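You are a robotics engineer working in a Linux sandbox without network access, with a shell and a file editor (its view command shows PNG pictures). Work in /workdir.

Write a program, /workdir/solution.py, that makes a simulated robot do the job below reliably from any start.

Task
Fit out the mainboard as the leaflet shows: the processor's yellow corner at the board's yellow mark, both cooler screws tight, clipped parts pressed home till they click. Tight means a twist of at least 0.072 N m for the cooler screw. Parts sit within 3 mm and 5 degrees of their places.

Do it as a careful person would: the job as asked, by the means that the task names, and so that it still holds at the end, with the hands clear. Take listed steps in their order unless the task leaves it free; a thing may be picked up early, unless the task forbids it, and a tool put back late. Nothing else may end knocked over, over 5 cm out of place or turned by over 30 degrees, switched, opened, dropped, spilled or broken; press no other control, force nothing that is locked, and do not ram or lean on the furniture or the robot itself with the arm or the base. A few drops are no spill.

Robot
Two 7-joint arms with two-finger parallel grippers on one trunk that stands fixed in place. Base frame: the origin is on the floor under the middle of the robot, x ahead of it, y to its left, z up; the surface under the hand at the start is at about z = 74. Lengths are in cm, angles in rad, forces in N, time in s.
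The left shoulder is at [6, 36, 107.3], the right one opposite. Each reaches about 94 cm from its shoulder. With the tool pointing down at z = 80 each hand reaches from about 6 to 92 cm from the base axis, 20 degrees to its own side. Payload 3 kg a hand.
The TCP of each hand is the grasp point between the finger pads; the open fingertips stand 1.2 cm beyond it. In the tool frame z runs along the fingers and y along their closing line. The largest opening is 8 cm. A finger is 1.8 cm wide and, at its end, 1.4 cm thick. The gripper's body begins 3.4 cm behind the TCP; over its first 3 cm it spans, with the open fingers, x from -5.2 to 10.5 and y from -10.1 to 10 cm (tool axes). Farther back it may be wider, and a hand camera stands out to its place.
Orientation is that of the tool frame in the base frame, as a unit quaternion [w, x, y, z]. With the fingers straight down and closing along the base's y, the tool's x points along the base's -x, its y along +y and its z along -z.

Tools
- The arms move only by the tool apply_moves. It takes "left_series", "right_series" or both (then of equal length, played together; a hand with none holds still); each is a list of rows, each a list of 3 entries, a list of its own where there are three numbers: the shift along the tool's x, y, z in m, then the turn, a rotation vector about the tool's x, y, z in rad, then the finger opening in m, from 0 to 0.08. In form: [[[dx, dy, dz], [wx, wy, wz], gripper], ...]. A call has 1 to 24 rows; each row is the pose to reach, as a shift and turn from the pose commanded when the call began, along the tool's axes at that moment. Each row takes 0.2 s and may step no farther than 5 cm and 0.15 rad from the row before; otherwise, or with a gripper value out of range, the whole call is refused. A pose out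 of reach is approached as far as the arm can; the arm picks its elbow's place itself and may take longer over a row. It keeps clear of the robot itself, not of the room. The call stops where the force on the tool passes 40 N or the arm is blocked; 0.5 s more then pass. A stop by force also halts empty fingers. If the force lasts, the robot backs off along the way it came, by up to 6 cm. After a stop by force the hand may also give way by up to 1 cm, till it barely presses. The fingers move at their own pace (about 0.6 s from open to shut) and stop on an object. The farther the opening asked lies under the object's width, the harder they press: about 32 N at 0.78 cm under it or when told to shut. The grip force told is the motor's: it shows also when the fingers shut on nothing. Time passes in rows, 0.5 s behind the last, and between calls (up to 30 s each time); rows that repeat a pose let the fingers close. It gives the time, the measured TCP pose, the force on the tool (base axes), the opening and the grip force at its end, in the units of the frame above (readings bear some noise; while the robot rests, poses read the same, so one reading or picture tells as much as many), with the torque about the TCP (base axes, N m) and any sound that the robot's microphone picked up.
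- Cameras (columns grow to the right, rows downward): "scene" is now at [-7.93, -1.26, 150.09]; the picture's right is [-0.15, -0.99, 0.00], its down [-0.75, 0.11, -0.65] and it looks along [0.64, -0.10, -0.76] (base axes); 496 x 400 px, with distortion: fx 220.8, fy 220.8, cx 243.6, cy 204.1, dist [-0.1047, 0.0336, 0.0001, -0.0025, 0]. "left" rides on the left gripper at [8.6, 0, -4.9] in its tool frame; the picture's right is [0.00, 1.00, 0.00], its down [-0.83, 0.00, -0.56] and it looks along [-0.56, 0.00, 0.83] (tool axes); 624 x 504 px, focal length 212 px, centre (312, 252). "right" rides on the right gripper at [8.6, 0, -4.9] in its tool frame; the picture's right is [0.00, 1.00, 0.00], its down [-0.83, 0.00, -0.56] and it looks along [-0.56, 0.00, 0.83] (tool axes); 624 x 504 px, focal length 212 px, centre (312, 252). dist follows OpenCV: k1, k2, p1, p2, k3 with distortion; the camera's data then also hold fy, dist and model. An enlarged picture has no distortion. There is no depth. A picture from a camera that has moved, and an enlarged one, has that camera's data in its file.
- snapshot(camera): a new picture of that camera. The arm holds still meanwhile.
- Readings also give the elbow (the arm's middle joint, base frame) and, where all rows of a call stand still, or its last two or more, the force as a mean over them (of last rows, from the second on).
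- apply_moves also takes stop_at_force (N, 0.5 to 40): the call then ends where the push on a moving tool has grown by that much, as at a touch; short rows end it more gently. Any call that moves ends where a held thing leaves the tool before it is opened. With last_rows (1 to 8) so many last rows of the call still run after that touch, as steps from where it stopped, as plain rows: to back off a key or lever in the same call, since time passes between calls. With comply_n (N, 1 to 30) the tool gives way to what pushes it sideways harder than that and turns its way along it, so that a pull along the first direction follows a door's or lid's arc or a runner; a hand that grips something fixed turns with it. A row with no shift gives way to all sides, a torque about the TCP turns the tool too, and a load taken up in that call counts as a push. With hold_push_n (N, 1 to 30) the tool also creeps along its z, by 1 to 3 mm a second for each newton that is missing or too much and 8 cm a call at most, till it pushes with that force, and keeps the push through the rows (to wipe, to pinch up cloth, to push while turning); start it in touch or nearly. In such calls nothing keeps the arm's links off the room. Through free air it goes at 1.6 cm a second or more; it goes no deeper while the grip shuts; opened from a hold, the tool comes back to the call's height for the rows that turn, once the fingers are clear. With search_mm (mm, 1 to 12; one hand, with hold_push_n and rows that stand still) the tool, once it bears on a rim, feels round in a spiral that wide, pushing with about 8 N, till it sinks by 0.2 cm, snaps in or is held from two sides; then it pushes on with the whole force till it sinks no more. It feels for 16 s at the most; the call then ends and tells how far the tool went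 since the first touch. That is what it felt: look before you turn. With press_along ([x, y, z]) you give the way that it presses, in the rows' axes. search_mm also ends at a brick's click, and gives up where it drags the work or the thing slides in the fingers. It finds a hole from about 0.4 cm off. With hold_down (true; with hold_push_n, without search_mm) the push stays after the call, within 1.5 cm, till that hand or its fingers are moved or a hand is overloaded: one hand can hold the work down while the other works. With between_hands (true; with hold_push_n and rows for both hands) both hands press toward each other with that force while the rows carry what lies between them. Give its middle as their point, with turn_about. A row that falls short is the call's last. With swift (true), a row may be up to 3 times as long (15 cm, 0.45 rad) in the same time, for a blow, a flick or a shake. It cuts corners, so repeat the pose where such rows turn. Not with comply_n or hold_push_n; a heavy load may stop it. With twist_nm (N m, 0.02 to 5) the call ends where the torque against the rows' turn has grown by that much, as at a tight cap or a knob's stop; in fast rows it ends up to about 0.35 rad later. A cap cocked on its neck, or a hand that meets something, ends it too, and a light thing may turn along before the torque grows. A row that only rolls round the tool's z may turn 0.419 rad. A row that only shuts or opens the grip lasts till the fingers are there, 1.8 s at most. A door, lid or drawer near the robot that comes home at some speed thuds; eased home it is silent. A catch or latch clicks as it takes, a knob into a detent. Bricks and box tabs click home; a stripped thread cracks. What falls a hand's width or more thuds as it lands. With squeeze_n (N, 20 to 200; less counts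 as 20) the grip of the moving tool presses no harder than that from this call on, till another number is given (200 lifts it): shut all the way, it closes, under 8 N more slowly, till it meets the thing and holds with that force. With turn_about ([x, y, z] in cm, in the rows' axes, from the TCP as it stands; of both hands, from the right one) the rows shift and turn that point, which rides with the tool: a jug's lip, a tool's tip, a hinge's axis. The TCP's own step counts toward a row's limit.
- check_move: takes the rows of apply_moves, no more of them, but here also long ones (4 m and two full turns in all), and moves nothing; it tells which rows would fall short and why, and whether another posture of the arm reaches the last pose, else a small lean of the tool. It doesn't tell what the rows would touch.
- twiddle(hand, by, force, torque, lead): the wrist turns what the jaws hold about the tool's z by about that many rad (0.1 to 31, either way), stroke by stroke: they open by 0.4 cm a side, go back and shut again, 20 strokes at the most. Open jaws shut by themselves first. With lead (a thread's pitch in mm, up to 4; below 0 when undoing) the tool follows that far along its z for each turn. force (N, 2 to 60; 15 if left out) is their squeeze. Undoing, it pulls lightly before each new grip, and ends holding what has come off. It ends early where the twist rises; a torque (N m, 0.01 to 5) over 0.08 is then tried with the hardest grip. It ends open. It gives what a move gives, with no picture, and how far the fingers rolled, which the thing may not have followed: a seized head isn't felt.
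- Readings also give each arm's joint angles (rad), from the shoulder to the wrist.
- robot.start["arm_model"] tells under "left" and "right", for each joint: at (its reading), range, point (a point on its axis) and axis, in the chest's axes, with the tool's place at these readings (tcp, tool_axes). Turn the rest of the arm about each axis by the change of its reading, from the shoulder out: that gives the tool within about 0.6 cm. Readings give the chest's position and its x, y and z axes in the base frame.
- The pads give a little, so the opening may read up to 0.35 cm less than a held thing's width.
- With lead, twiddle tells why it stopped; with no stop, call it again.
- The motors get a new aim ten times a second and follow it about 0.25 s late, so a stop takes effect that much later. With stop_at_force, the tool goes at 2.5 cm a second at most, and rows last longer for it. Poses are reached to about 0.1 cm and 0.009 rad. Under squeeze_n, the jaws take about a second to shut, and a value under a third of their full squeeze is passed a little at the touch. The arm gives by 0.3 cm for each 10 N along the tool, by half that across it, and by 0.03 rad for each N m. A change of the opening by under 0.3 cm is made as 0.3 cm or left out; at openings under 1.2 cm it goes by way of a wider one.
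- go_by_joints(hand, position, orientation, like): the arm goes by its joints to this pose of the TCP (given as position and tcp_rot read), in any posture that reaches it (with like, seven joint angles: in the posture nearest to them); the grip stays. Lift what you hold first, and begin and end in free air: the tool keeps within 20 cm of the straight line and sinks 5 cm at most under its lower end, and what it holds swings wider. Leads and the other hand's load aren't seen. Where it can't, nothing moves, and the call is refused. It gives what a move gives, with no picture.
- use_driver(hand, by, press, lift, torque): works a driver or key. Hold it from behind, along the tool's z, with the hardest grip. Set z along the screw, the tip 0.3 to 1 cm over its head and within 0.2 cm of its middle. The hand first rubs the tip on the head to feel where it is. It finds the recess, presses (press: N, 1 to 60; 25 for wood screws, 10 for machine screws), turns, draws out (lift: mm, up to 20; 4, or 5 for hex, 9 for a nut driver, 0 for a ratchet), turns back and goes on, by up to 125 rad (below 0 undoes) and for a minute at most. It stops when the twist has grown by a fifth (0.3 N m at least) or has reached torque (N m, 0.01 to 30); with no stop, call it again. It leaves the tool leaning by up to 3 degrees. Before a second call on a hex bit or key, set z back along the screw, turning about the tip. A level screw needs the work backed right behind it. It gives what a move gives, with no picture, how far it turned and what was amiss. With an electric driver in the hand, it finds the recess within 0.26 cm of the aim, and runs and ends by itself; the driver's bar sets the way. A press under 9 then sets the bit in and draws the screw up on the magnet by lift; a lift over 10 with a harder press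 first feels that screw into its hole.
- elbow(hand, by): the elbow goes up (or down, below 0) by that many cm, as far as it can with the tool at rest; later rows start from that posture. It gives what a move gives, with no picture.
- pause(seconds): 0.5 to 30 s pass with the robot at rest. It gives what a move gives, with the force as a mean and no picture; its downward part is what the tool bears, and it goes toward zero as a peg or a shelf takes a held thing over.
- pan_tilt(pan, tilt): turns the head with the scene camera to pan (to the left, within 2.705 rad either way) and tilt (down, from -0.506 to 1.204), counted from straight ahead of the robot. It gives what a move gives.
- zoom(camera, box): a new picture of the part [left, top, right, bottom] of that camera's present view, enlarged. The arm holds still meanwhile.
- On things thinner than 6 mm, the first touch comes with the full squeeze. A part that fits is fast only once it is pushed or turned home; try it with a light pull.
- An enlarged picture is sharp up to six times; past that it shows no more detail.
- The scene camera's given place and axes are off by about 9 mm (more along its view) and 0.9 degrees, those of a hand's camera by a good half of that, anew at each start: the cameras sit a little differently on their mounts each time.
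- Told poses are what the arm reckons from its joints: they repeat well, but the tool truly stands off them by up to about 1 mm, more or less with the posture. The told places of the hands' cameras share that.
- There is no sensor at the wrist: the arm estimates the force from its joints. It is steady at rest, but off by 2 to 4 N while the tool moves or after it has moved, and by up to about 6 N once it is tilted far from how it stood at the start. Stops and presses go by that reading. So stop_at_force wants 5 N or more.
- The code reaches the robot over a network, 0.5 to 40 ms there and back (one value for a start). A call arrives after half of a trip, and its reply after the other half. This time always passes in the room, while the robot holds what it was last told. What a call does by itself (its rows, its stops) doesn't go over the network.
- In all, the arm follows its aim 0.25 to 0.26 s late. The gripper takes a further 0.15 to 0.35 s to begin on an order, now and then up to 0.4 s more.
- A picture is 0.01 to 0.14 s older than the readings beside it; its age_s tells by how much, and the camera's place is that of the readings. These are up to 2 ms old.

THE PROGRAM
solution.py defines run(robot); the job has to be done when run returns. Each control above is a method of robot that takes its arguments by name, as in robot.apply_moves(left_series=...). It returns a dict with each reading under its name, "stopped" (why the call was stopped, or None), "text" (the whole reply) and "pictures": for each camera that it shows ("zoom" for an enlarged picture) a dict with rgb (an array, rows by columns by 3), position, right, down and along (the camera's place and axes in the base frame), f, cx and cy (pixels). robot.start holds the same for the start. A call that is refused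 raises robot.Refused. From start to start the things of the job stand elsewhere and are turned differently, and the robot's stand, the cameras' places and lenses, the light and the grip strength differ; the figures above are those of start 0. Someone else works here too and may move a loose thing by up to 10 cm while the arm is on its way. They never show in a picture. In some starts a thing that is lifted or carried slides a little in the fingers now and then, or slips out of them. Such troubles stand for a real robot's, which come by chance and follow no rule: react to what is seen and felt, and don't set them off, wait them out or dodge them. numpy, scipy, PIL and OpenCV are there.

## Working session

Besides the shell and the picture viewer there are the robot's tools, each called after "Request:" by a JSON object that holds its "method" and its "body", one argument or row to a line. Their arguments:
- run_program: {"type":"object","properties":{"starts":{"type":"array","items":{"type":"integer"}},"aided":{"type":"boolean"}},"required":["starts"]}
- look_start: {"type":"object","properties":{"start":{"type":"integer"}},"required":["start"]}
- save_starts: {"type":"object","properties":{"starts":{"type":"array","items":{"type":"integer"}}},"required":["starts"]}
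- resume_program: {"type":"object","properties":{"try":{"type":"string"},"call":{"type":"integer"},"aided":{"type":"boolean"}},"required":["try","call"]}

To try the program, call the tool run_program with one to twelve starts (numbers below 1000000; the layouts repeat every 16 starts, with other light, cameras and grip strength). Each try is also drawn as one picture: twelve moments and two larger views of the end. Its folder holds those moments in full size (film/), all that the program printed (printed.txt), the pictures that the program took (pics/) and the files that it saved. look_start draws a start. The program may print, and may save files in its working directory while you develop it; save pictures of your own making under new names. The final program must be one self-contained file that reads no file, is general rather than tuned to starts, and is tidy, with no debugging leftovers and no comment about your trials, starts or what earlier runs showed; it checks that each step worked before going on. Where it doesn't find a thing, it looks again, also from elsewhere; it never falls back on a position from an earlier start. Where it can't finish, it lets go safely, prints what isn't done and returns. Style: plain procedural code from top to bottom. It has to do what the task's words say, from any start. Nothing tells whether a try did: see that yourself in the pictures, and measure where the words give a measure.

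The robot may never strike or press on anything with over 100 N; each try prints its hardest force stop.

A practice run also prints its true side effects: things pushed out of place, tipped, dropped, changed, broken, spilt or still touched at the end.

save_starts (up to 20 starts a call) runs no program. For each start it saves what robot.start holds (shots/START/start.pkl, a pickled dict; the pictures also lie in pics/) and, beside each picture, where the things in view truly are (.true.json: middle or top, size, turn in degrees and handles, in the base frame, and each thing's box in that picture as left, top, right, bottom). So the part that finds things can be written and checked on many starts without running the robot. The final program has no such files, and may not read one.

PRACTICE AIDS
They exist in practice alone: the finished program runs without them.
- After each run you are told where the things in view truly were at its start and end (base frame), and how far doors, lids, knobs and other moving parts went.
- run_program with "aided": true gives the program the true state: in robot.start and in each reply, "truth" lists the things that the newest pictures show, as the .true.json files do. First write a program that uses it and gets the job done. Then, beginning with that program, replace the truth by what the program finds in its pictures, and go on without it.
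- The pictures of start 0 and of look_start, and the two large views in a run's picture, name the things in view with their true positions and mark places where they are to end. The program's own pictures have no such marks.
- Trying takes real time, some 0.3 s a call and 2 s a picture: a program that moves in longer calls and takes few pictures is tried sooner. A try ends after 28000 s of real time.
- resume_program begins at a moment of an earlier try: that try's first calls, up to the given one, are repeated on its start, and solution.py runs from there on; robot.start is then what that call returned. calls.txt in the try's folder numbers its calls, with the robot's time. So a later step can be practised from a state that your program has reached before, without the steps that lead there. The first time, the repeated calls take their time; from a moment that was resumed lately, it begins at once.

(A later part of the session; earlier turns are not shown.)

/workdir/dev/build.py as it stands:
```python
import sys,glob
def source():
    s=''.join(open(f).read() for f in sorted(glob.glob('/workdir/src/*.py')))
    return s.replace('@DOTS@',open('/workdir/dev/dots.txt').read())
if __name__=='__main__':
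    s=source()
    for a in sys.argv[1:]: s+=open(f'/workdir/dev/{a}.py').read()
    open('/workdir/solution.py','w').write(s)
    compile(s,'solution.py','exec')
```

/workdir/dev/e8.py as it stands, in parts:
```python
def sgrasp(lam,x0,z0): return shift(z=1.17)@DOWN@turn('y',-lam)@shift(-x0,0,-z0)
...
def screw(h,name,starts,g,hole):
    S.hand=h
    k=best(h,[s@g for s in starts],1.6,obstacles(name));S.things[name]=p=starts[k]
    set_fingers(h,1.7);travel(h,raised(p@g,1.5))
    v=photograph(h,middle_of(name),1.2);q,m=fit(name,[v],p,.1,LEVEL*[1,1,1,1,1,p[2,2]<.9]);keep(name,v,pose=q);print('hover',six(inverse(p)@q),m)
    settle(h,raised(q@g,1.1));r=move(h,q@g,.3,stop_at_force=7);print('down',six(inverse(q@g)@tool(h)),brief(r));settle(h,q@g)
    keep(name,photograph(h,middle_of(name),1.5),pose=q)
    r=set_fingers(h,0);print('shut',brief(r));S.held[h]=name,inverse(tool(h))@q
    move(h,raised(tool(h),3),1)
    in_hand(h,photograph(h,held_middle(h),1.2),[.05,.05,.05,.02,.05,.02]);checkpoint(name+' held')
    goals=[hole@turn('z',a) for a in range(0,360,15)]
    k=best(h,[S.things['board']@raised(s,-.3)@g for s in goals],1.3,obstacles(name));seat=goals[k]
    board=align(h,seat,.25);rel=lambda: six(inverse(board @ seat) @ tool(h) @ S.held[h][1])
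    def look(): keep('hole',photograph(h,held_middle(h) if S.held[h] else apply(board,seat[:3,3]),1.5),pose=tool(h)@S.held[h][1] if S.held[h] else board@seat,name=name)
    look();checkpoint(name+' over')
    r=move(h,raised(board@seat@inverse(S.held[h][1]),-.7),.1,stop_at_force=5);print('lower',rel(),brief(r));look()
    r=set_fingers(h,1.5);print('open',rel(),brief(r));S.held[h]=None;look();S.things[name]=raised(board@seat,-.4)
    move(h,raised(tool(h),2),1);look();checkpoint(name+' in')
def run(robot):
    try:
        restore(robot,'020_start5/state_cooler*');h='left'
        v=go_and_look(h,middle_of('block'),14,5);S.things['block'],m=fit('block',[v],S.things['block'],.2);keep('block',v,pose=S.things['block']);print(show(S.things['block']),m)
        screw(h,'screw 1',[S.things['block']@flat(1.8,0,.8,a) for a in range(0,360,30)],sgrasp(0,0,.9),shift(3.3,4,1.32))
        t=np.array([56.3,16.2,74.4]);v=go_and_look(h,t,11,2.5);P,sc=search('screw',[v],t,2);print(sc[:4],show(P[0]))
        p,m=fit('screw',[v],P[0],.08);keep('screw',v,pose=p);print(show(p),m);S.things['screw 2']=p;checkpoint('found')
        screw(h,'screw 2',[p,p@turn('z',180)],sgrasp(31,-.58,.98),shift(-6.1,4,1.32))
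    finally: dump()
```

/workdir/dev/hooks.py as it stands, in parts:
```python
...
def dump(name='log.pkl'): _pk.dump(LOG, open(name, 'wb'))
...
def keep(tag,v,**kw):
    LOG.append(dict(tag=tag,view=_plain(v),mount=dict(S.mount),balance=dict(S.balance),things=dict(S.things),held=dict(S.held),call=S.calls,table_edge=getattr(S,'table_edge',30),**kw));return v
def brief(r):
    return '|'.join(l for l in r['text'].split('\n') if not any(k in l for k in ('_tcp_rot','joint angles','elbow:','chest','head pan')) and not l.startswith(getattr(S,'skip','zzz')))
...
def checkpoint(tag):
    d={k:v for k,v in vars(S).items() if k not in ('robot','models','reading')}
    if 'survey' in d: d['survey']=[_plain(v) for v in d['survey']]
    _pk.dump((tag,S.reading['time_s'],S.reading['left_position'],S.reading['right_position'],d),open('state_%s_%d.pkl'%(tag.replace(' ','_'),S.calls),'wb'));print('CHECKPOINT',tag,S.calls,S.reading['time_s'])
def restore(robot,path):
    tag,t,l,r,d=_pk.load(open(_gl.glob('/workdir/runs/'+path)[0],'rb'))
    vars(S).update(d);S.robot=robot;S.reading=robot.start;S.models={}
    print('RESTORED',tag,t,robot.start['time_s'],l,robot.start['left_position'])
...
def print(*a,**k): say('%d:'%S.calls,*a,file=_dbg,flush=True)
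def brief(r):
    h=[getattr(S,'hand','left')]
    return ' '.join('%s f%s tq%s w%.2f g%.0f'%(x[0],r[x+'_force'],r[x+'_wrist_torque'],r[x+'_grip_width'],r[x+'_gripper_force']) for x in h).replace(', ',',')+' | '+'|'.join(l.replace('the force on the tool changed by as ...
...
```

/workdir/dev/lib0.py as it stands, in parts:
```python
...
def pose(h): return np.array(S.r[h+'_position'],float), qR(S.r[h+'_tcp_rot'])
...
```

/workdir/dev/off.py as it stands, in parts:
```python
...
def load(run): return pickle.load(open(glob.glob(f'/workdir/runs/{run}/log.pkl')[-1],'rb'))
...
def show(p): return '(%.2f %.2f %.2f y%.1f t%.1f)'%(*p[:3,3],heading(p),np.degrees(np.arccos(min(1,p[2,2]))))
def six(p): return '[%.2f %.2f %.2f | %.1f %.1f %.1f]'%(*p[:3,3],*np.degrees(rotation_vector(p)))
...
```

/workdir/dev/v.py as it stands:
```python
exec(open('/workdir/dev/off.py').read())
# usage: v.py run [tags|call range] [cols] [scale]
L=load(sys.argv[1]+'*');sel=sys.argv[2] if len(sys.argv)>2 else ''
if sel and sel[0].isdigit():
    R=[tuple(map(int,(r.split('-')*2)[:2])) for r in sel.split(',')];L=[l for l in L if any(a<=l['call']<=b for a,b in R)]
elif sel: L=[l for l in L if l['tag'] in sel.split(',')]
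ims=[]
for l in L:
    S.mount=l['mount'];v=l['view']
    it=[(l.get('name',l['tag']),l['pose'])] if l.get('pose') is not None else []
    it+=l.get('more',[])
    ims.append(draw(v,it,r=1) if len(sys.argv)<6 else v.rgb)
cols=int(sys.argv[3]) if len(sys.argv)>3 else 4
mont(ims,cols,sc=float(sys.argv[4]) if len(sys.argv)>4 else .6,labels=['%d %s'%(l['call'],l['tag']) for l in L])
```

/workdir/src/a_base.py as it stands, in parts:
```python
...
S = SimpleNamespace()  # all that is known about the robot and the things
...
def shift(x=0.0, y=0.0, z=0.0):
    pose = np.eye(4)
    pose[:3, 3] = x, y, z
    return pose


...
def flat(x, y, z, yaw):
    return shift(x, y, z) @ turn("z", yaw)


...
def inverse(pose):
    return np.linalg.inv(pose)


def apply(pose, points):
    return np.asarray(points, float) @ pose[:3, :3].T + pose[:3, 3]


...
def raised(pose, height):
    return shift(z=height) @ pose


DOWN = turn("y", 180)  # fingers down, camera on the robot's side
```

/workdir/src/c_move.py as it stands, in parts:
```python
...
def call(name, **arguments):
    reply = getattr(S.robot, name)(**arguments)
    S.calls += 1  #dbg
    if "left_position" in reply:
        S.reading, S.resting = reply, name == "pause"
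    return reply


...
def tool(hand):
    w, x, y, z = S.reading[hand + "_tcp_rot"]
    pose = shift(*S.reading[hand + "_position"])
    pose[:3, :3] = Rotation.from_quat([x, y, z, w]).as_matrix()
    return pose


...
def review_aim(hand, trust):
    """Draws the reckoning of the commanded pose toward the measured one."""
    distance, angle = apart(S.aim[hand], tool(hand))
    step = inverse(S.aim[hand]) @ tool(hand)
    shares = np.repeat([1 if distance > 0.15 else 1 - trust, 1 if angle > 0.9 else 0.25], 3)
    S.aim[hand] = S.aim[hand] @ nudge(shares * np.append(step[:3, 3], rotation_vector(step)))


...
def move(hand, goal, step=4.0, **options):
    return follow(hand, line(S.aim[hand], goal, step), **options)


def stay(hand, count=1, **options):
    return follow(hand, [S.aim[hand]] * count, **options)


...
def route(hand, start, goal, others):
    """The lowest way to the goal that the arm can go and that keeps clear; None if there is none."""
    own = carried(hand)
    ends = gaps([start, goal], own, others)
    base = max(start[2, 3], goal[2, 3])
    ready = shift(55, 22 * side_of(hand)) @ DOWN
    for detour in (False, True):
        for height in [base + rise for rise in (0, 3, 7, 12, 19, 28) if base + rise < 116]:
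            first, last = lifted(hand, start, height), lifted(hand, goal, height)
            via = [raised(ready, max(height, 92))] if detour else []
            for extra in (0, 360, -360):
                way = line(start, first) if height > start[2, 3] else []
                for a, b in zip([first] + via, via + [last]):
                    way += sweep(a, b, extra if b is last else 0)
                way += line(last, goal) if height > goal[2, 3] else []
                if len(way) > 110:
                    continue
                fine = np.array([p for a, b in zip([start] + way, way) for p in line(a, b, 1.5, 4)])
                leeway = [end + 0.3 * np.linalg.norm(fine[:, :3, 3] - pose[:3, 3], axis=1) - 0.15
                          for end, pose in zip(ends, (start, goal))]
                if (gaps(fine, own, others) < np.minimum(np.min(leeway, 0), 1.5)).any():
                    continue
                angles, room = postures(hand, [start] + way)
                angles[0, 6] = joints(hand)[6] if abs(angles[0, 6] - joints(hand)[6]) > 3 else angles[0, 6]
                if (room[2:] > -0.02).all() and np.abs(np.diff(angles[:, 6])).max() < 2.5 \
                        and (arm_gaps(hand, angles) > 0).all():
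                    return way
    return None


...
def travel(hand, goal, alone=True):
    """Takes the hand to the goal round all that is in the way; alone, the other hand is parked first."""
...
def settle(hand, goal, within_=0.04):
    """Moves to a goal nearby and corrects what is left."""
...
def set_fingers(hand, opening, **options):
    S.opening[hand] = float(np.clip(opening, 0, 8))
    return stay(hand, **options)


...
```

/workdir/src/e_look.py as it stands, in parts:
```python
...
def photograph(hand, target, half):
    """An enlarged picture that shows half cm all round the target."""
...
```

View /tmp/a.png

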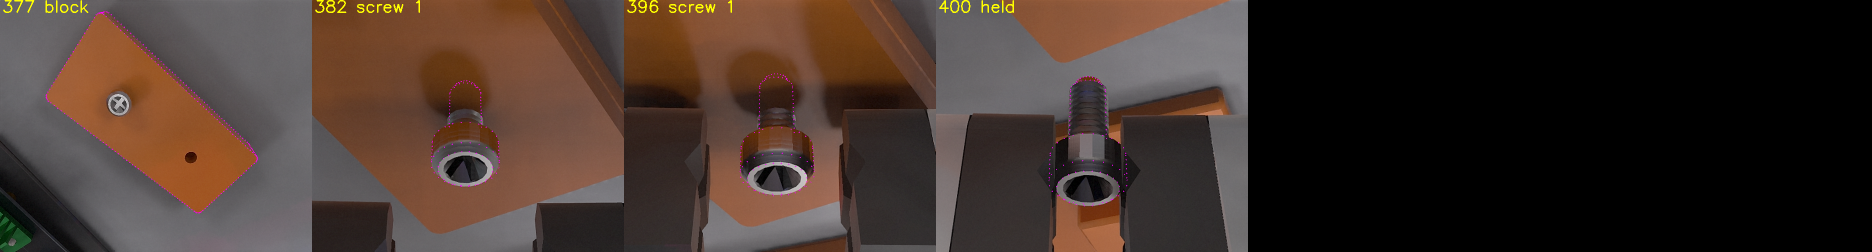

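```bash
cd /workdir && python3 - <<'E'
s=open('src/c_move.py').read()
s=s.replace("np.linalg.norm(fine[:, :3, 3] - pose[:3, 3], axis=1) - 0.15","np.linalg.norm(fine[:, :2, 3] - pose[:2, 3], axis=1) - 0.15")
open('src/c_move.py','w').write(s)
s=open('dev/e8.py').read()
s=s.replace("""checkpoint(name+' held')
""","""checkpoint(name+' held')
    put(h,name,hole)
def put(h,name,hole):
    S.hand=h;g=inverse(S.held[h][1])
""")
s=s.replace("raised(s,-.3)@g","raised(s,-.15)@g")
a=s.index("        restore(robot");b=s.index("        t=np.array([56.3")
s=s[:a]+"        restore(robot,'025_start5/state_screw_1_held*');h='left';put(h,'screw 1',shift(3.3,4,1.32))\n"+s[b:]
open('dev/e8.py','w').write(s)
E
python3 dev/build.py hooks e8
```

```text
(no output)
```

Request:
{"method": "resume_program", "body": {
  "try": "025_start5",
  "call": 400
}}

```text
start 5: the program ran to its end; ended at 597 s after 71 calls; force stops 0; side effects: none; picture: runs/026_start5/film.png
truly, at the start (base frame, cm): bare mainboard middle [55.7, -10.1, 76.1], turned 4.0 degrees; processor middle [44.9, 7.0, 75.7], turned -81.0 degrees; socket frame middle [45.0, 21.2, 74.4], turned -138.0 degrees; processor cooler middle [73.7, 11.1, 75.8], turned -107.0 degrees; tall regulator heat sink middle [54.3, 20.3, 75.1], turned -86.0 degrees; low regulator heat sink middle [76.9, -4.8, 74.7], turned 18.0 degrees; chipset heat sink middle [56.4, 39.6, 74.6], turned -96.0 degrees; drive heat sink middle [72.6, 33.7, 74.5], turned 76.0 degrees; cooler screw middle [53.9, 6.5, 75.5], turned -71.0 degrees; cooler screw middle [56.3, 16.2, 74.4], turned 82.0 degrees; cooler fan middle [56.7, 30.2, 74.7], turned -37.0 degrees; memory stick middle [47.8, -34.6, 76.3], turned 165.0 degrees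; memory stick middle [52.1, -35.7, 76.3], turned 165.0 degrees; video card middle [61.1, -42.9, 77.0], turned 76.0 degrees; network card middle [57.7, -37.7, 77.6], turned -105.0 degrees; cross screwdriver middle [80.4, -42.6, 84.1], turned -85.0 degrees
truly, at the end (base frame, cm): bare mainboard middle [55.7, -10.1, 76.1], turned 4.0 degrees; socket frame middle [54.0, -6.2, 76.0], turned -176.0 degrees; processor cooler middle [54.0, -6.2, 78.1], turned -176.0 degrees; tall regulator heat sink middle [46.8, -6.3, 76.9], turned -176.0 degrees; low regulator heat sink middle [53.7, -1.4, 76.5], turned 4.0 degrees; chipset heat sink middle [64.1, -16.3, 76.4], turned 4.0 degrees; drive heat sink middle [52.2, -11.7, 76.3], turned 4.0 degrees; cooler screw middle [58.7, -5.9, 77.1], turned -57.0 degrees; cooler screw middle [49.3, -6.5, 77.1], turned 167.0 degrees; cooler fan middle [56.7, 30.2, 74.7], turned -37.0 degrees; memory stick middle [47.8, -34.6, 76.3], turned 165.0 degrees; memory stick middle [52.1, -35.7, 76.3], turned 165.0 degrees; video card middle [61.1, -42.9, 77.0], turned 76.0 degrees; network card middle [57.7, -37.7, 77.6], turned -105.0 degrees; processor rest middle [44.9, 7.0, 74.7], turned -81.0 degrees; screw block middle [55.5, 7.2, 74.7], turned 20.0 degrees
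```

```bash
cd /workdir && cat runs/026_start5/debug.txt | cut -c1-300; cat runs/026_start5/printed.txt | tail -3; python3 dev/v.py 026 "" 6 .5
```

```text
400: RESTORED screw 1 held 523.2 523.2 [53.91, 6.56, 79.96] [53.89, 6.53, 79.96]
400: strain [0.9 0.9 inf inf inf inf inf inf inf inf inf 0.9 0.9 0.9 inf inf inf inf inf inf inf inf inf 0.9]
403: in hand screw 1 [0.04 -0.00 -0.03 | -0.5 -0.2 0.0] 0.93
404: dots ('[0.03 0.02 0.03 | 0.1 -0.1 -0.0]', 57)
404: off [-0.01 0.04 0.89 | 0.5 -0.2 0.1]
412: now [-0.01 -0.05 0.25 | 0.0 -0.2 0.1]
413: CHECKPOINT screw 1 over 413 537.0
414: lower [-0.01 -0.01 -0.48 | 0.0 -0.2 0.1] l f[1.6,2.0,-0.3] tq[-0.12,0.03,0.18] w0.78 g38 | stopped in row 10 (left hand): FORCE
417: open [-0.01 -0.01 -0.48 | 0.0 -0.2 0.1] l f[1.4,2.0,-0.4] tq[-0.13,0.02,0.17] w1.48 g0 | 
422: CHECKPOINT screw 1 in 422 545.1
426: [0.887 0.882 0.818 0.761] (56.42 16.84 74.17 y-95.1 t75.0)
426: (56.42 16.77 74.17 y-96.3 t75.0) 0.576271186440678
426: CHECKPOINT found 426 552.2
426: strain [inf inf]
429: unwind left [ 1.02  0.63 -0.56  2.05 -0.08  0.71 -0.48] [ 0.46  0.55  0.    2.02 -0.54  0.8  -0.18] [ 0.55  0.55 -0.09  2.02 -0.49  0.79 -0.21] [-0.01 -0.02 -0.00 | -0.0 0.2 -0.0]
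432: hover [-0.03 0.07 -0.13 | 0.6 -0.0 -0.2] 0.819672131147541
435: down [0.11 0.03 -0.16 | -0.3 -0.4 -0.1] l f[-0.3,1.8,3.6] tq[-0.02,-0.1,0.2] w1.79 g0 | 
445: shut l f[0.8,-0.1,15.7] tq[-0.93,0.22,0.28] w0.78 g36 | 
448: in hand screw 2 [0.00 0.05 0.00 | 0.5 0.2 -0.7] 0.84
448: CHECKPOINT screw 2 held 448 574.8
448: strain [inf inf inf inf inf inf inf inf inf inf inf inf inf inf inf inf inf inf inf inf inf inf inf inf]
452: in hand screw 2 [0.04 0.01 -0.02 | -0.1 0.2 0.0] 0.92
453: dots None
453: off [-0.05 -0.05 0.77 | 0.2 0.2 0.0]
461: now [0.07 0.01 0.26 | 0.2 -0.4 0.2]
462: CHECKPOINT screw 2 over 462 589.4
463: lower [0.16 0.00 0.12 | 0.2 -0.4 0.2] l f[2.7,1.3,-0.8] tq[-0.08,-0.22,0.07] w0.78 g37 | stopped in row 6 (left hand): FORCE
466: open [0.12 0.02 0.14 | 0.2 0.1 0.2] l f[3.2,1.8,0.2] tq[-0.04,-0.1,0.12] w1.48 g0 | 
471: CHECKPOINT screw 2 in 471 596.5
```

View /tmp/a.png

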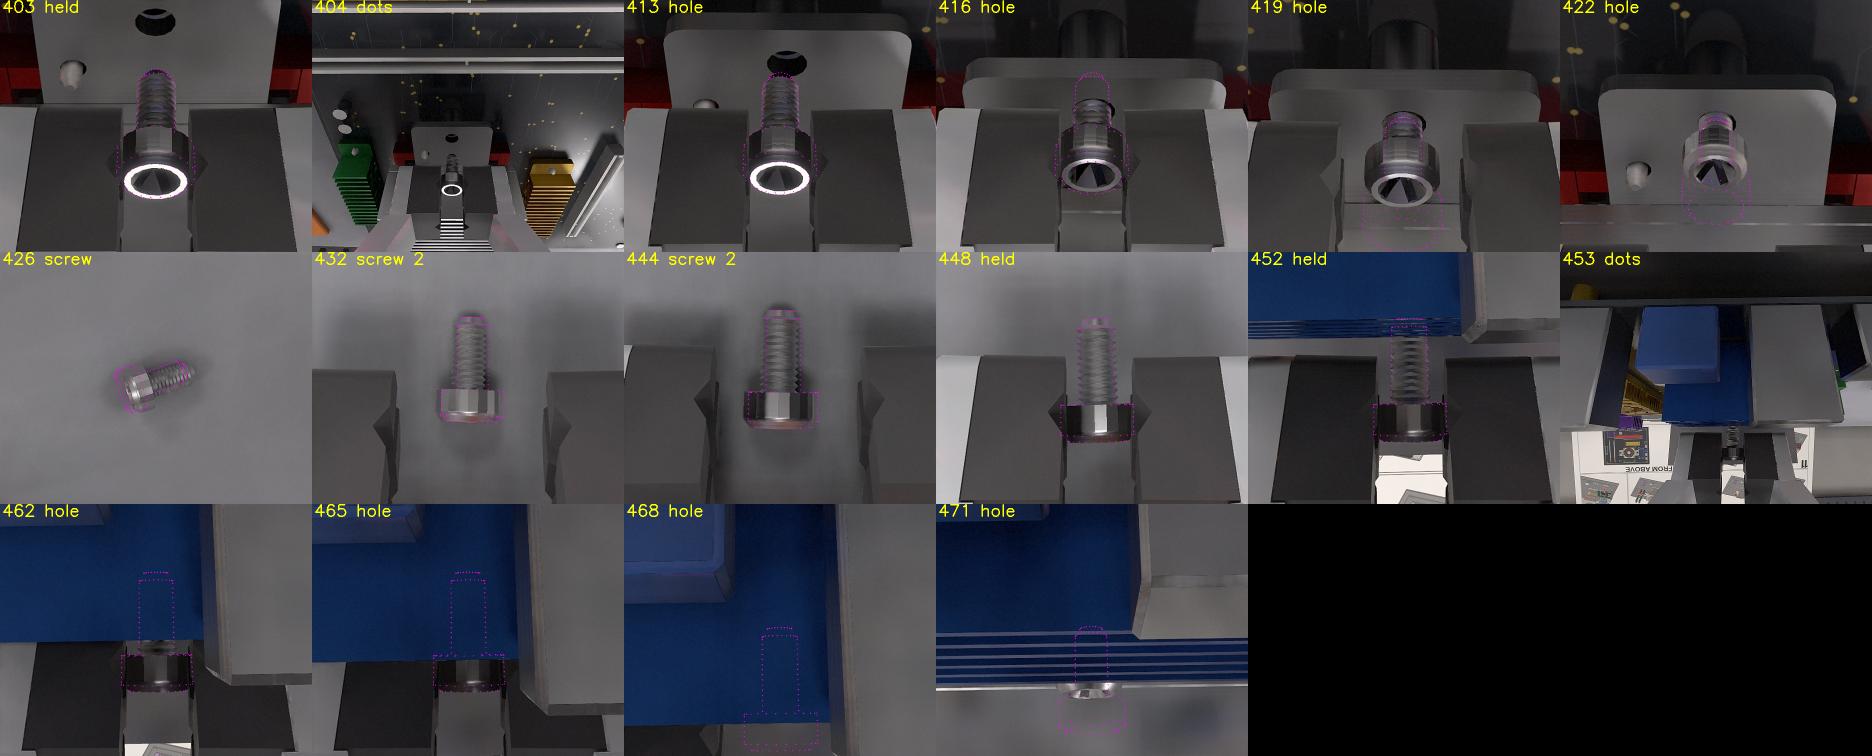

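```bash
cd /workdir && cat > dev/e7.py <<'E'
def run(robot):
    try:
        restore(robot,'026_start5/state_screw_2_in*');S.hand=h='right'
        move('left',raised(tool('left'),5))
        p=flat(81.22,-50.87,74.63,-85)@np.eye(4);S.things['driver']=p
        g=flat(0,0,19.2,90)@DOWN
        set_fingers(h,6);travel(h,raised(p@g,5))
        r=move(h,p@g,1,stop_at_force=8);settle(h,p@g);r=set_fingers(h,0);print('shut',brief(r))
        S.held[h]='driver',inverse(tool(h))@p@shift(z=.05)
        r=move(h,raised(tool(h),8),1);print('lift',brief(r))
        d=lambda: tool(h)@S.held[h][1]
        def goal(p):
            g=S.aim[h].copy();g[:3,3]+=np.array(p)-(S.aim[h]@S.held[h][1])[:3,3];return g
        def look(): keep('tip',photograph(h,d()[:3,3],1.8),pose=d(),name='driver')
        for x,yaw in ((3.3,60),(-6.1,30)):
            head=apply(S.things['board'],[x,4,2.2])
            travel(h,flat(*head,yaw)@shift(z=19.15+4)@DOWN);settle(h,goal(head+[0,0,.5]));look();checkpoint('over');t=S.reading['time_s'];print(show(d()),head)
            for _ in range(1):
                r=call('use_driver',hand=h,by=100,press=12,lift=4);print('drive',show(d()),brief(r),r['time_s']-t);review_aim(h,0)
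            look();move(h,goal(head+[0,0,1.5]));look();move(h,goal(head+[0,0,4]))
        checkpoint('driven')
    finally: dump()
E
python3 dev/build.py hooks e7
```

```text
(no output)
```

Request:
{"method": "resume_program", "body": {
  "try": "026_start5",
  "call": 471
}}

```text
start 5: the program ran to its end; ended at 698 s after 44 calls; force stops 0; side effects: mb drivers power is still touched; picture: runs/027_start5/film.png
truly, at the start (base frame, cm): bare mainboard middle [55.7, -10.1, 76.1], turned 4.0 degrees; processor middle [44.9, 7.0, 75.7], turned -81.0 degrees; socket frame middle [45.0, 21.2, 74.4], turned -138.0 degrees; processor cooler middle [73.7, 11.1, 75.8], turned -107.0 degrees; tall regulator heat sink middle [54.3, 20.3, 75.1], turned -86.0 degrees; low regulator heat sink middle [76.9, -4.8, 74.7], turned 18.0 degrees; chipset heat sink middle [56.4, 39.6, 74.6], turned -96.0 degrees; drive heat sink middle [72.6, 33.7, 74.5], turned 76.0 degrees; cooler screw middle [53.9, 6.5, 75.5], turned -71.0 degrees; cooler screw middle [56.3, 16.2, 74.4], turned 82.0 degrees; cooler fan middle [56.7, 30.2, 74.7], turned -37.0 degrees; memory stick middle [47.8, -34.6, 76.3], turned 165.0 degrees; memory stick middle [52.1, -35.7, 76.3], turned 165.0 degrees; video card middle [61.1, -42.9, 77.0], turned 76.0 degrees; network card middle [57.7, -37.7, 77.6], turned -105.0 degrees; cross screwdriver middle [80.4, -42.6, 84.1], turned -85.0 degrees
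truly, at the end (base frame, cm): bare mainboard middle [55.7, -10.1, 76.1], turned 4.0 degrees; processor middle [54.0, -6.2, 76.1], turned 4.0 degrees; socket frame middle [54.0, -6.2, 76.0], turned -176.0 degrees; processor cooler middle [54.0, -6.2, 78.1], turned -176.0 degrees; tall regulator heat sink middle [46.8, -6.3, 76.9], turned -176.0 degrees; low regulator heat sink middle [53.7, -1.4, 76.5], turned 4.0 degrees; chipset heat sink middle [64.1, -16.3, 76.4], turned 4.0 degrees; drive heat sink middle [52.2, -11.7, 76.3], turned 4.0 degrees; cooler screw middle [58.7, -5.9, 76.6], turned -177.0 degrees; cooler screw middle [49.3, -6.5, 76.6], turned 40.0 degrees; cooler fan middle [56.7, 30.2, 74.7], turned -37.0 degrees; memory stick middle [47.8, -34.6, 76.3], turned 165.0 degrees; memory stick middle [52.1, -35.7, 76.3], turned 165.0 degrees; video card middle [61.1, -42.9, 77.0], turned 76.0 degrees; network card middle [57.7, -37.7, 77.6], turned -105.0 degrees; electric cross screwdriver middle [49.0, -6.8, 97.1], turned -59.0 degrees
```

```bash
cd /workdir && cat runs/027_start5/debug.txt | cut -c1-300; cat runs/027_start5/printed.txt | tail -3; python3 dev/v.py 027 "" 3 .8
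```

```text
471: RESTORED screw 2 in 596.5 596.7 [48.28, -6.57, 80.86] [48.29, -6.52, 80.87]
476: unwind right [ 0.09 -0.31 -0.43  2.4  -0.15  1.03 -0.24] [-0.36 -0.28  0.    2.4  -0.    1.02 -0.36] [-0.34 -0.28 -0.02  2.41 -0.01  1.02 -0.36] [0.01 0.03 -0.03 | 0.1 0.1 -0.1]
479: shut r f[-0.1,0.3,0.6] tq[-0.17,-0.11,0.09] w4.21 g37 | 
480: lift r f[1.4,-0.1,-4.2] tq[-0.18,0.17,0.14] w4.21 g37 | 
491: CHECKPOINT over 491 630.2
491: (58.80 -5.88 78.30 y-29.8 t0.4) [58.74  -5.861 77.815]
492: drive (58.71 -5.73 77.09 y-28.6 t0.9) r f[1.4,-0.5,-5.1] tq[0.06,-0.06,0.22] w4.17 g37 | heard: click|turned: 0.0|stopped: the twist has grown 24.899999999999977
508: CHECKPOINT over 508 667.5
508: (49.34 -6.47 78.35 y-59.5 t0.3) [49.362 -6.497 77.809]
509: drive (49.43 -6.45 77.10 y-58.5 t0.8) r f[-0.8,-0.2,-4.6] tq[-0.31,-0.18,0.1] w4.17 g37 | heard: click|turned: 0.0|stopped: the twist has grown 27.0
515: CHECKPOINT driven 515 698.0
```

View /tmp/a.png

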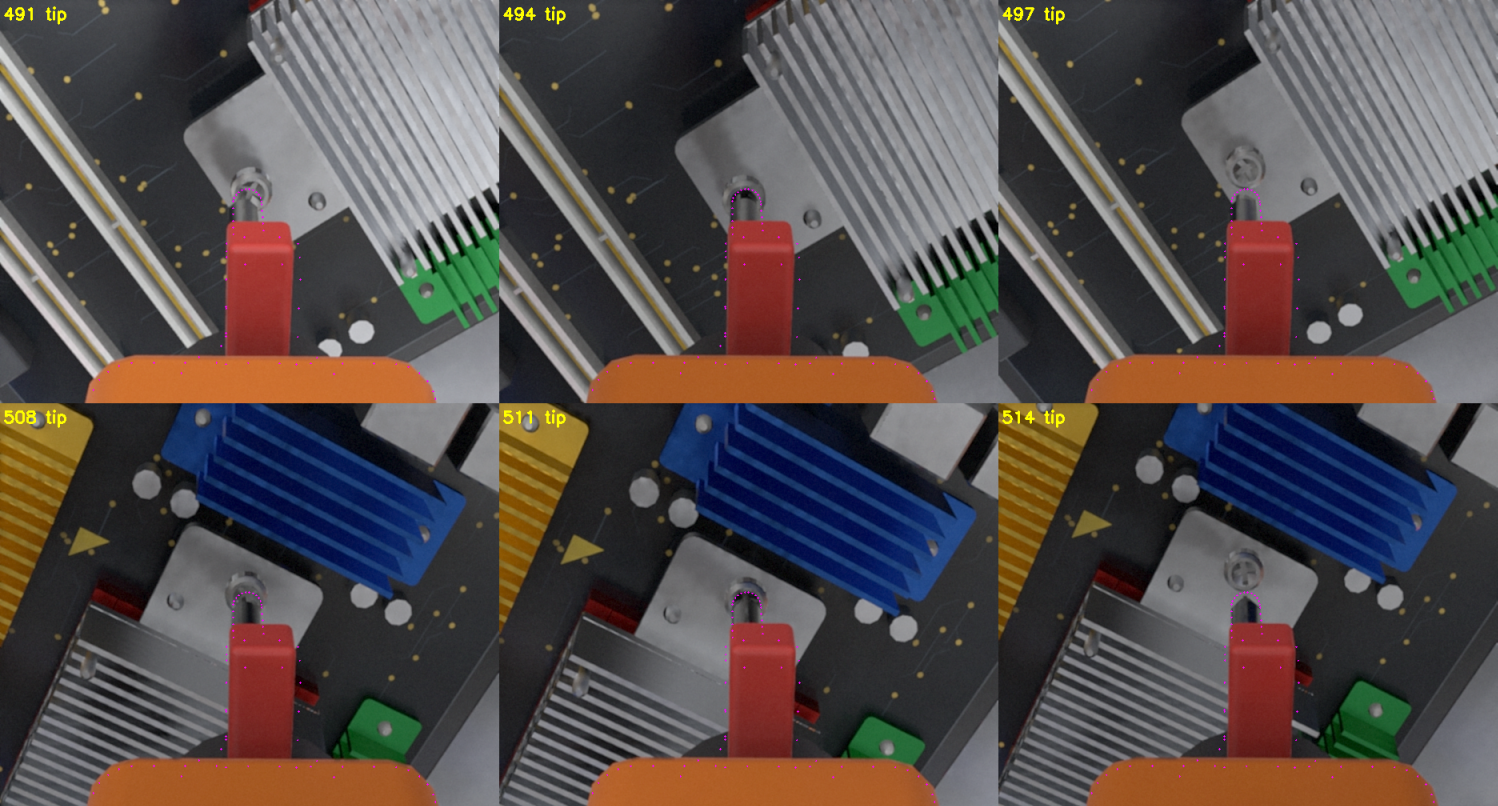

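```bash
cd /workdir
cat > dev/e7.py <<'E'
def run(robot):
    try:
        restore(robot,'027_start5/state_over_491*');S.hand=h='right'
        d=lambda: tool(h)@S.held[h][1]
        def look(): keep('tip',photograph(h,d()[:3,3],1.8),pose=d(),name='driver')
        for i in range(12):
            r=stay(h,6,hold_push_n=12);print(r['time_s'],show(d()),brief(r))
        r=call('snapshot',camera='right')
        T=r['truth'];T=T['things'] if isinstance(T,dict) else T
        for t in T:
            if any(k in t['name'] for k in ('screw','bar','driver')): print(t)
        print([k for k in r['truth']] if isinstance(r['truth'],dict) else '')
        look()
    finally: dump()
E
python3 dev/build.py hooks e7
```

```text
(no output)
```

Request:
{"method": "resume_program", "body": {
  "try": "027_start5",
  "call": 491,
  "aided": true
}}

```text
start 5: the program ran to its end; ended at 652 s after 15 calls; force stops 0; side effects: mb drivers power is still touched; picture: runs/028_start5/film.png
truly, at the start (base frame, cm): bare mainboard middle [55.7, -10.1, 76.1], turned 4.0 degrees; processor middle [44.9, 7.0, 75.7], turned -81.0 degrees; socket frame middle [45.0, 21.2, 74.4], turned -138.0 degrees; processor cooler middle [73.7, 11.1, 75.8], turned -107.0 degrees; tall regulator heat sink middle [54.3, 20.3, 75.1], turned -86.0 degrees; low regulator heat sink middle [76.9, -4.8, 74.7], turned 18.0 degrees; chipset heat sink middle [56.4, 39.6, 74.6], turned -96.0 degrees; drive heat sink middle [72.6, 33.7, 74.5], turned 76.0 degrees; cooler screw middle [53.9, 6.5, 75.5], turned -71.0 degrees; cooler screw middle [56.3, 16.2, 74.4], turned 82.0 degrees; cooler fan middle [56.7, 30.2, 74.7], turned -37.0 degrees; memory stick middle [47.8, -34.6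, 76.3], turned 165.0 degrees; memory stick middle [52.1, -35.7, 76.3], turned 165.0 degrees; video card middle [61.1, -42.9, 77.0], turned 76.0 degrees; network card middle [57.7, -37.7, 77.6], turned -105.0 degrees; cross screwdriver middle [80.4, -42.6, 84.1], turned -85.0 degrees
truly, at the end (base frame, cm): bare mainboard middle [55.7, -10.1, 76.1], turned 4.0 degrees; socket frame middle [54.0, -6.2, 76.0], turned -176.0 degrees; processor cooler middle [54.0, -6.2, 78.1], turned -176.0 degrees; tall regulator heat sink middle [46.8, -6.3, 76.9], turned -176.0 degrees; low regulator heat sink middle [53.7, -1.4, 76.5], turned 4.0 degrees; chipset heat sink middle [64.1, -16.3, 76.4], turned 4.0 degrees; drive heat sink middle [52.2, -11.7, 76.3], turned 4.0 degrees; cooler screw middle [58.7, -5.9, 76.6], turned 179.0 degrees; cooler screw middle [49.3, -6.5, 77.1], turned 162.0 degrees; cooler fan middle [56.7, 30.2, 74.7], turned -37.0 degrees; memory stick middle [47.8, -34.6, 76.3], turned 165.0 degrees; memory stick middle [52.1, -35.7, 76.3], turned 165.0 degrees; video card middle [61.1, -42.9, 77.0], turned 76.0 degrees; network card middle [57.7, -37.7, 77.6], turned -105.0 degrees; electric cross screwdriver middle [58.6, -6.0, 92.3], turned -30.0 degrees; way bar (green end pushed in: it drives in; red: o middle [58.4, -6.4, 87.3], slid to 0.5 (shut -0.5, open 0.5)
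truly, parts that move: way bar (green end pushed in: it drives in; red: o slides from -5 (shut) to 5 (open) mm: 5 at the start, 5 to 5 on the way, 5 at the end
```

```bash
cd /workdir && cat runs/028_start5/debug.txt | cut -c1-600; cat runs/028_start5/printed.txt | tail -3
```

```text
491: RESTORED over 630.2 630.2 [47.96, 51.98, 105.99] [47.95, 51.98, 105.98]
492: 632.0 (58.68 -5.76 77.58 y-29.8 t0.4) r f[-2.5,-1.1,7.4] tq[-0.15,0.21,0.04] w4.17 g37 | 
493: 633.7 (58.69 -5.78 77.44 y-29.8 t0.4) r f[-1.7,-1.5,7.4] tq[-0.08,0.22,0.03] w4.17 g37 | 
494: 635.4 (58.66 -5.76 77.31 y-29.8 t0.5) r f[-2.3,-0.9,7.9] tq[-0.15,0.12,-0.01] w4.17 g37 | 
495: 637.1 (58.75 -5.76 77.08 y-29.8 t0.5) r f[-3.5,-1.2,12.2] tq[0.15,0.1,0.04] w4.21 g37 | 
496: 638.8 (58.78 -5.70 77.09 y-29.1 t0.5) r f[-1.7,0.8,9.1] tq[-0.25,0.06,0.49] w4.17 g36 | heard: click
497: 640.5 (58.78 -5.71 77.09 y-29.3 t0.5) r f[-1.5,1.1,8.9] tq[-0.28,0.03,0.39] w4.17 g36 | 
498: 642.3 (58.79 -5.71 77.09 y-29.4 t0.5) r f[-1.6,0.9,8.9] tq[-0.27,0.07,0.37] w4.17 g37 | 
499: 644.0 (58.79 -5.70 77.09 y-29.4 t0.5) r f[-1.8,1.3,9.0] tq[-0.24,0.07,0.36] w4.17 g37 | 
500: 645.7 (58.80 -5.70 77.09 y-29.4 t0.5) r f[-2.1,1.1,9.4] tq[-0.26,0.15,0.33] w4.17 g37 | 
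501: 647.4 (58.75 -5.70 77.09 y-29.4 t0.6) r f[-3.4,0.5,9.5] tq[-0.2,0.11,0.36] w4.17 g36 | 
502: 649.1 (58.75 -5.70 77.09 y-29.4 t0.6) r f[-2.8,0.9,8.5] tq[-0.13,0.0,0.37] w4.17 g36 | 
503: 650.8 (58.75 -5.70 77.09 y-29.4 t0.6) r f[-3.0,0.5,9.6] tq[-0.22,0.02,0.36] w4.17 g36 | 
504: {'name': 'bare mainboard', 'centre': [55.7, -10.1, 76.1], 'size': [25.2, 22.2, 4.2], 'yaw': 4.0, 'tilt': 0, 'foot_top_z': [74.0, 78.2]}
504: {'name': 'cooler screw', 'centre': [58.7, -5.9, 76.6], 'size': [0.9, 0.9, 1.4], 'yaw': 179.0, 'tilt': 0, 'foot_top_z': [75.9, 77.3]}
504: {'name': 'cooler screw', 'centre': [49.3, -6.5, 77.1], 'size': [0.9, 0.9, 1.4], 'yaw': 162.0, 'tilt': 0, 'foot_top_z': [76.4, 77.8]}
504: {'name': 'electric cross screwdriver', 'centre': [58.6, -6.0, 92.3], 'size': [4.2, 4.2, 13.4], 'yaw': -30.0, 'tilt': 1, 'foot_top_z': [85.6, 99.0]}
504: {'name': 'way bar (green end pushed in: it drives in; red: o', 'centre': [58.4, -6.4, 87.3], 'moves': 'slides', 'axis': [-0.5, -0.87, -0.01], 'now': 0.5, 'shut_open': [-0.5, 0.5]}
504: 
```

```bash
cd /workdir
python3 - <<'E'
exec(open('/workdir/dev/off.py').read())
import json
for d in sorted(glob.glob('runs/01[01]_start*')):
    L=pickle.load(open(d+'/log.pkl','rb'));seen={}
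    for l in L:
        T=l.get('truth') or [];T=T['things'] if isinstance(T,dict) else T
        for t in T:
            if 'way bar' in t['name']: seen['bar']=(t['now'],t['centre'])
            if 'electric' in t['name'] and 'yaw' in t: seen['e']=(t['centre'],t['yaw'],t['tilt'])
            if t['name']=='bare mainboard': seen['b']=(t['centre'][:2],t['yaw'])
    print(int(d[-3:])%16,seen)
E
cat > dev/e7.py <<'E'
def run(robot):
    try:
        restore(robot,'027_start5/state_driven*');S.hand=h='right'
        p=S.things['driver'];g=inverse(S.held[h][1])
        travel(h,raised(p@g,8));settle(h,raised(p@g,6.9));keep('tip',photograph(h,apply(p,[0,0,6.3]),2),pose=tool(h)@S.held[h][1],name='driver')
        r=move(h,raised(p@g,-.2),.5,stop_at_force=7);print(six(inverse(p)@tool(h)@S.held[h][1]),brief(r))
        set_fingers(h,6);S.held[h]=None;move(h,raised(tool(h),6));keep('driver',photograph(h,apply(p,[0,0,15]),8),pose=p);checkpoint('back')
        for name in ('fan','memory 1','memory 2','network card'): one(name)
    finally: dump()
E
python3 dev/build.py hooks e5 e7
```

```text
0 {'b': ([58.6, -14.3], 173.0)}
1 {'b': ([58.8, -0.1], 86.0), 'e': ([78.0, -45.2, 89.9], -88.0, 0)}
2 {'b': ([51.8, -10.0], -90.0), 'e': ([73.5, -52.7, 89.9], -52.0, 0)}
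3 {'b': ([51.9, -14.4], 1.0)}
4 {'b': ([47.3, -16.4], -89.0), 'e': ([72.2, -58.4, 89.9], -106.0, 0)}
5 {'b': ([55.7, -10.1], 4.0), 'e': ([81.1, -51.0, 89.9], -85.0, 0)}
6 {'b': ([51.4, -10.5], -94.0), 'e': ([70.8, -50.8, 89.9], -95.0, 0)}
7 {'b': ([42.1, -12.3], 177.0)}
8 {'b': ([65.6, -0.7], 0.0), 'e': ([75.0, -51.6, 89.9], -96.0, 0)}
9 {'b': ([73.0, -0.8], -90.0), 'e': ([92.7, -44.6, 89.9], -89.0, 0), 'bar': (0.5, [92.2, -44.6, 84.8])}
10 {'b': ([52.6, -13.8], 6.0)}
11 {'b': ([67.1, -3.1], -175.0), 'e': ([90.2, -43.7, 89.9], -94.0, 0)}
12 {'b': ([60.3, -15.0], -94.0), 'e': ([86.5, -54.2, 89.9], -85.0, 0)}
13 {'b': ([64.4, -10.0], 5.0), 'e': ([88.0, -50.3, 89.9], -91.0, 0)}
14 {'b': ([64.3, -2.9], -88.0)}
15 {'b': ([56.7, -15.0], 85.0)}
```

Request:
{"method": "resume_program", "body": {
  "try": "027_start5",
  "call": 515
}}

```text
start 5: the program ran to its end; ended at 938 s after 194 calls; force stops 0; side effects: none; picture: runs/029_start5/film.png
truly, at the start (base frame, cm): bare mainboard middle [55.7, -10.1, 76.1], turned 4.0 degrees; processor middle [44.9, 7.0, 75.7], turned -81.0 degrees; socket frame middle [45.0, 21.2, 74.4], turned -138.0 degrees; processor cooler middle [73.7, 11.1, 75.8], turned -107.0 degrees; tall regulator heat sink middle [54.3, 20.3, 75.1], turned -86.0 degrees; low regulator heat sink middle [76.9, -4.8, 74.7], turned 18.0 degrees; chipset heat sink middle [56.4, 39.6, 74.6], turned -96.0 degrees; drive heat sink middle [72.6, 33.7, 74.5], turned 76.0 degrees; cooler screw middle [53.9, 6.5, 75.5], turned -71.0 degrees; cooler screw middle [56.3, 16.2, 74.4], turned 82.0 degrees; cooler fan middle [56.7, 30.2, 74.7], turned -37.0 degrees; memory stick middle [47.8, -34.6, 76.3], turned 165.0 degrees; memory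 stick middle [52.1, -35.7, 76.3], turned 165.0 degrees; video card middle [61.1, -42.9, 77.0], turned 76.0 degrees; network card middle [57.7, -37.7, 77.6], turned -105.0 degrees; cross screwdriver middle [80.4, -42.6, 84.1], turned -85.0 degrees
truly, at the end (base frame, cm): bare mainboard middle [55.6, -10.1, 76.1], turned 4.0 degrees; socket frame middle [54.0, -6.2, 76.0], turned -176.0 degrees; processor cooler middle [54.0, -6.2, 78.1], turned -176.0 degrees; tall regulator heat sink middle [46.8, -6.3, 76.9], turned -176.0 degrees; low regulator heat sink middle [53.6, -1.4, 76.5], turned 4.0 degrees; chipset heat sink middle [64.1, -16.3, 76.4], turned 4.0 degrees; drive heat sink middle [52.2, -11.7, 76.3], turned 4.0 degrees; cooler screw middle [58.7, -5.9, 76.6], turned -177.0 degrees; cooler screw middle [49.3, -6.5, 76.6], turned 40.0 degrees; cooler fan middle [54.0, -6.2, 80.1], turned -176.0 degrees; memory stick middle [62.0, -6.8, 77.6], turned 4.0 degrees; memory stick middle [64.4, -6.7, 77.6], turned 4.0 degrees; video card middle [61.1, -42.9, 77.0], turned 76.0 degrees; network card middle [50.9, -19.8, 78.8], turned 4.0 degrees; card holder middle [57.6, -38.2, 75.4], turned -105.0 degrees; processor rest middle [44.9, 7.0, 74.7], turned -81.0 degrees
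truly, parts that move: way bar (green end pushed in: it drives in; red: o slides from -5 (shut) to 5 (open) mm: 5 at the start, 5 to 5 on the way, 5 at the end
```

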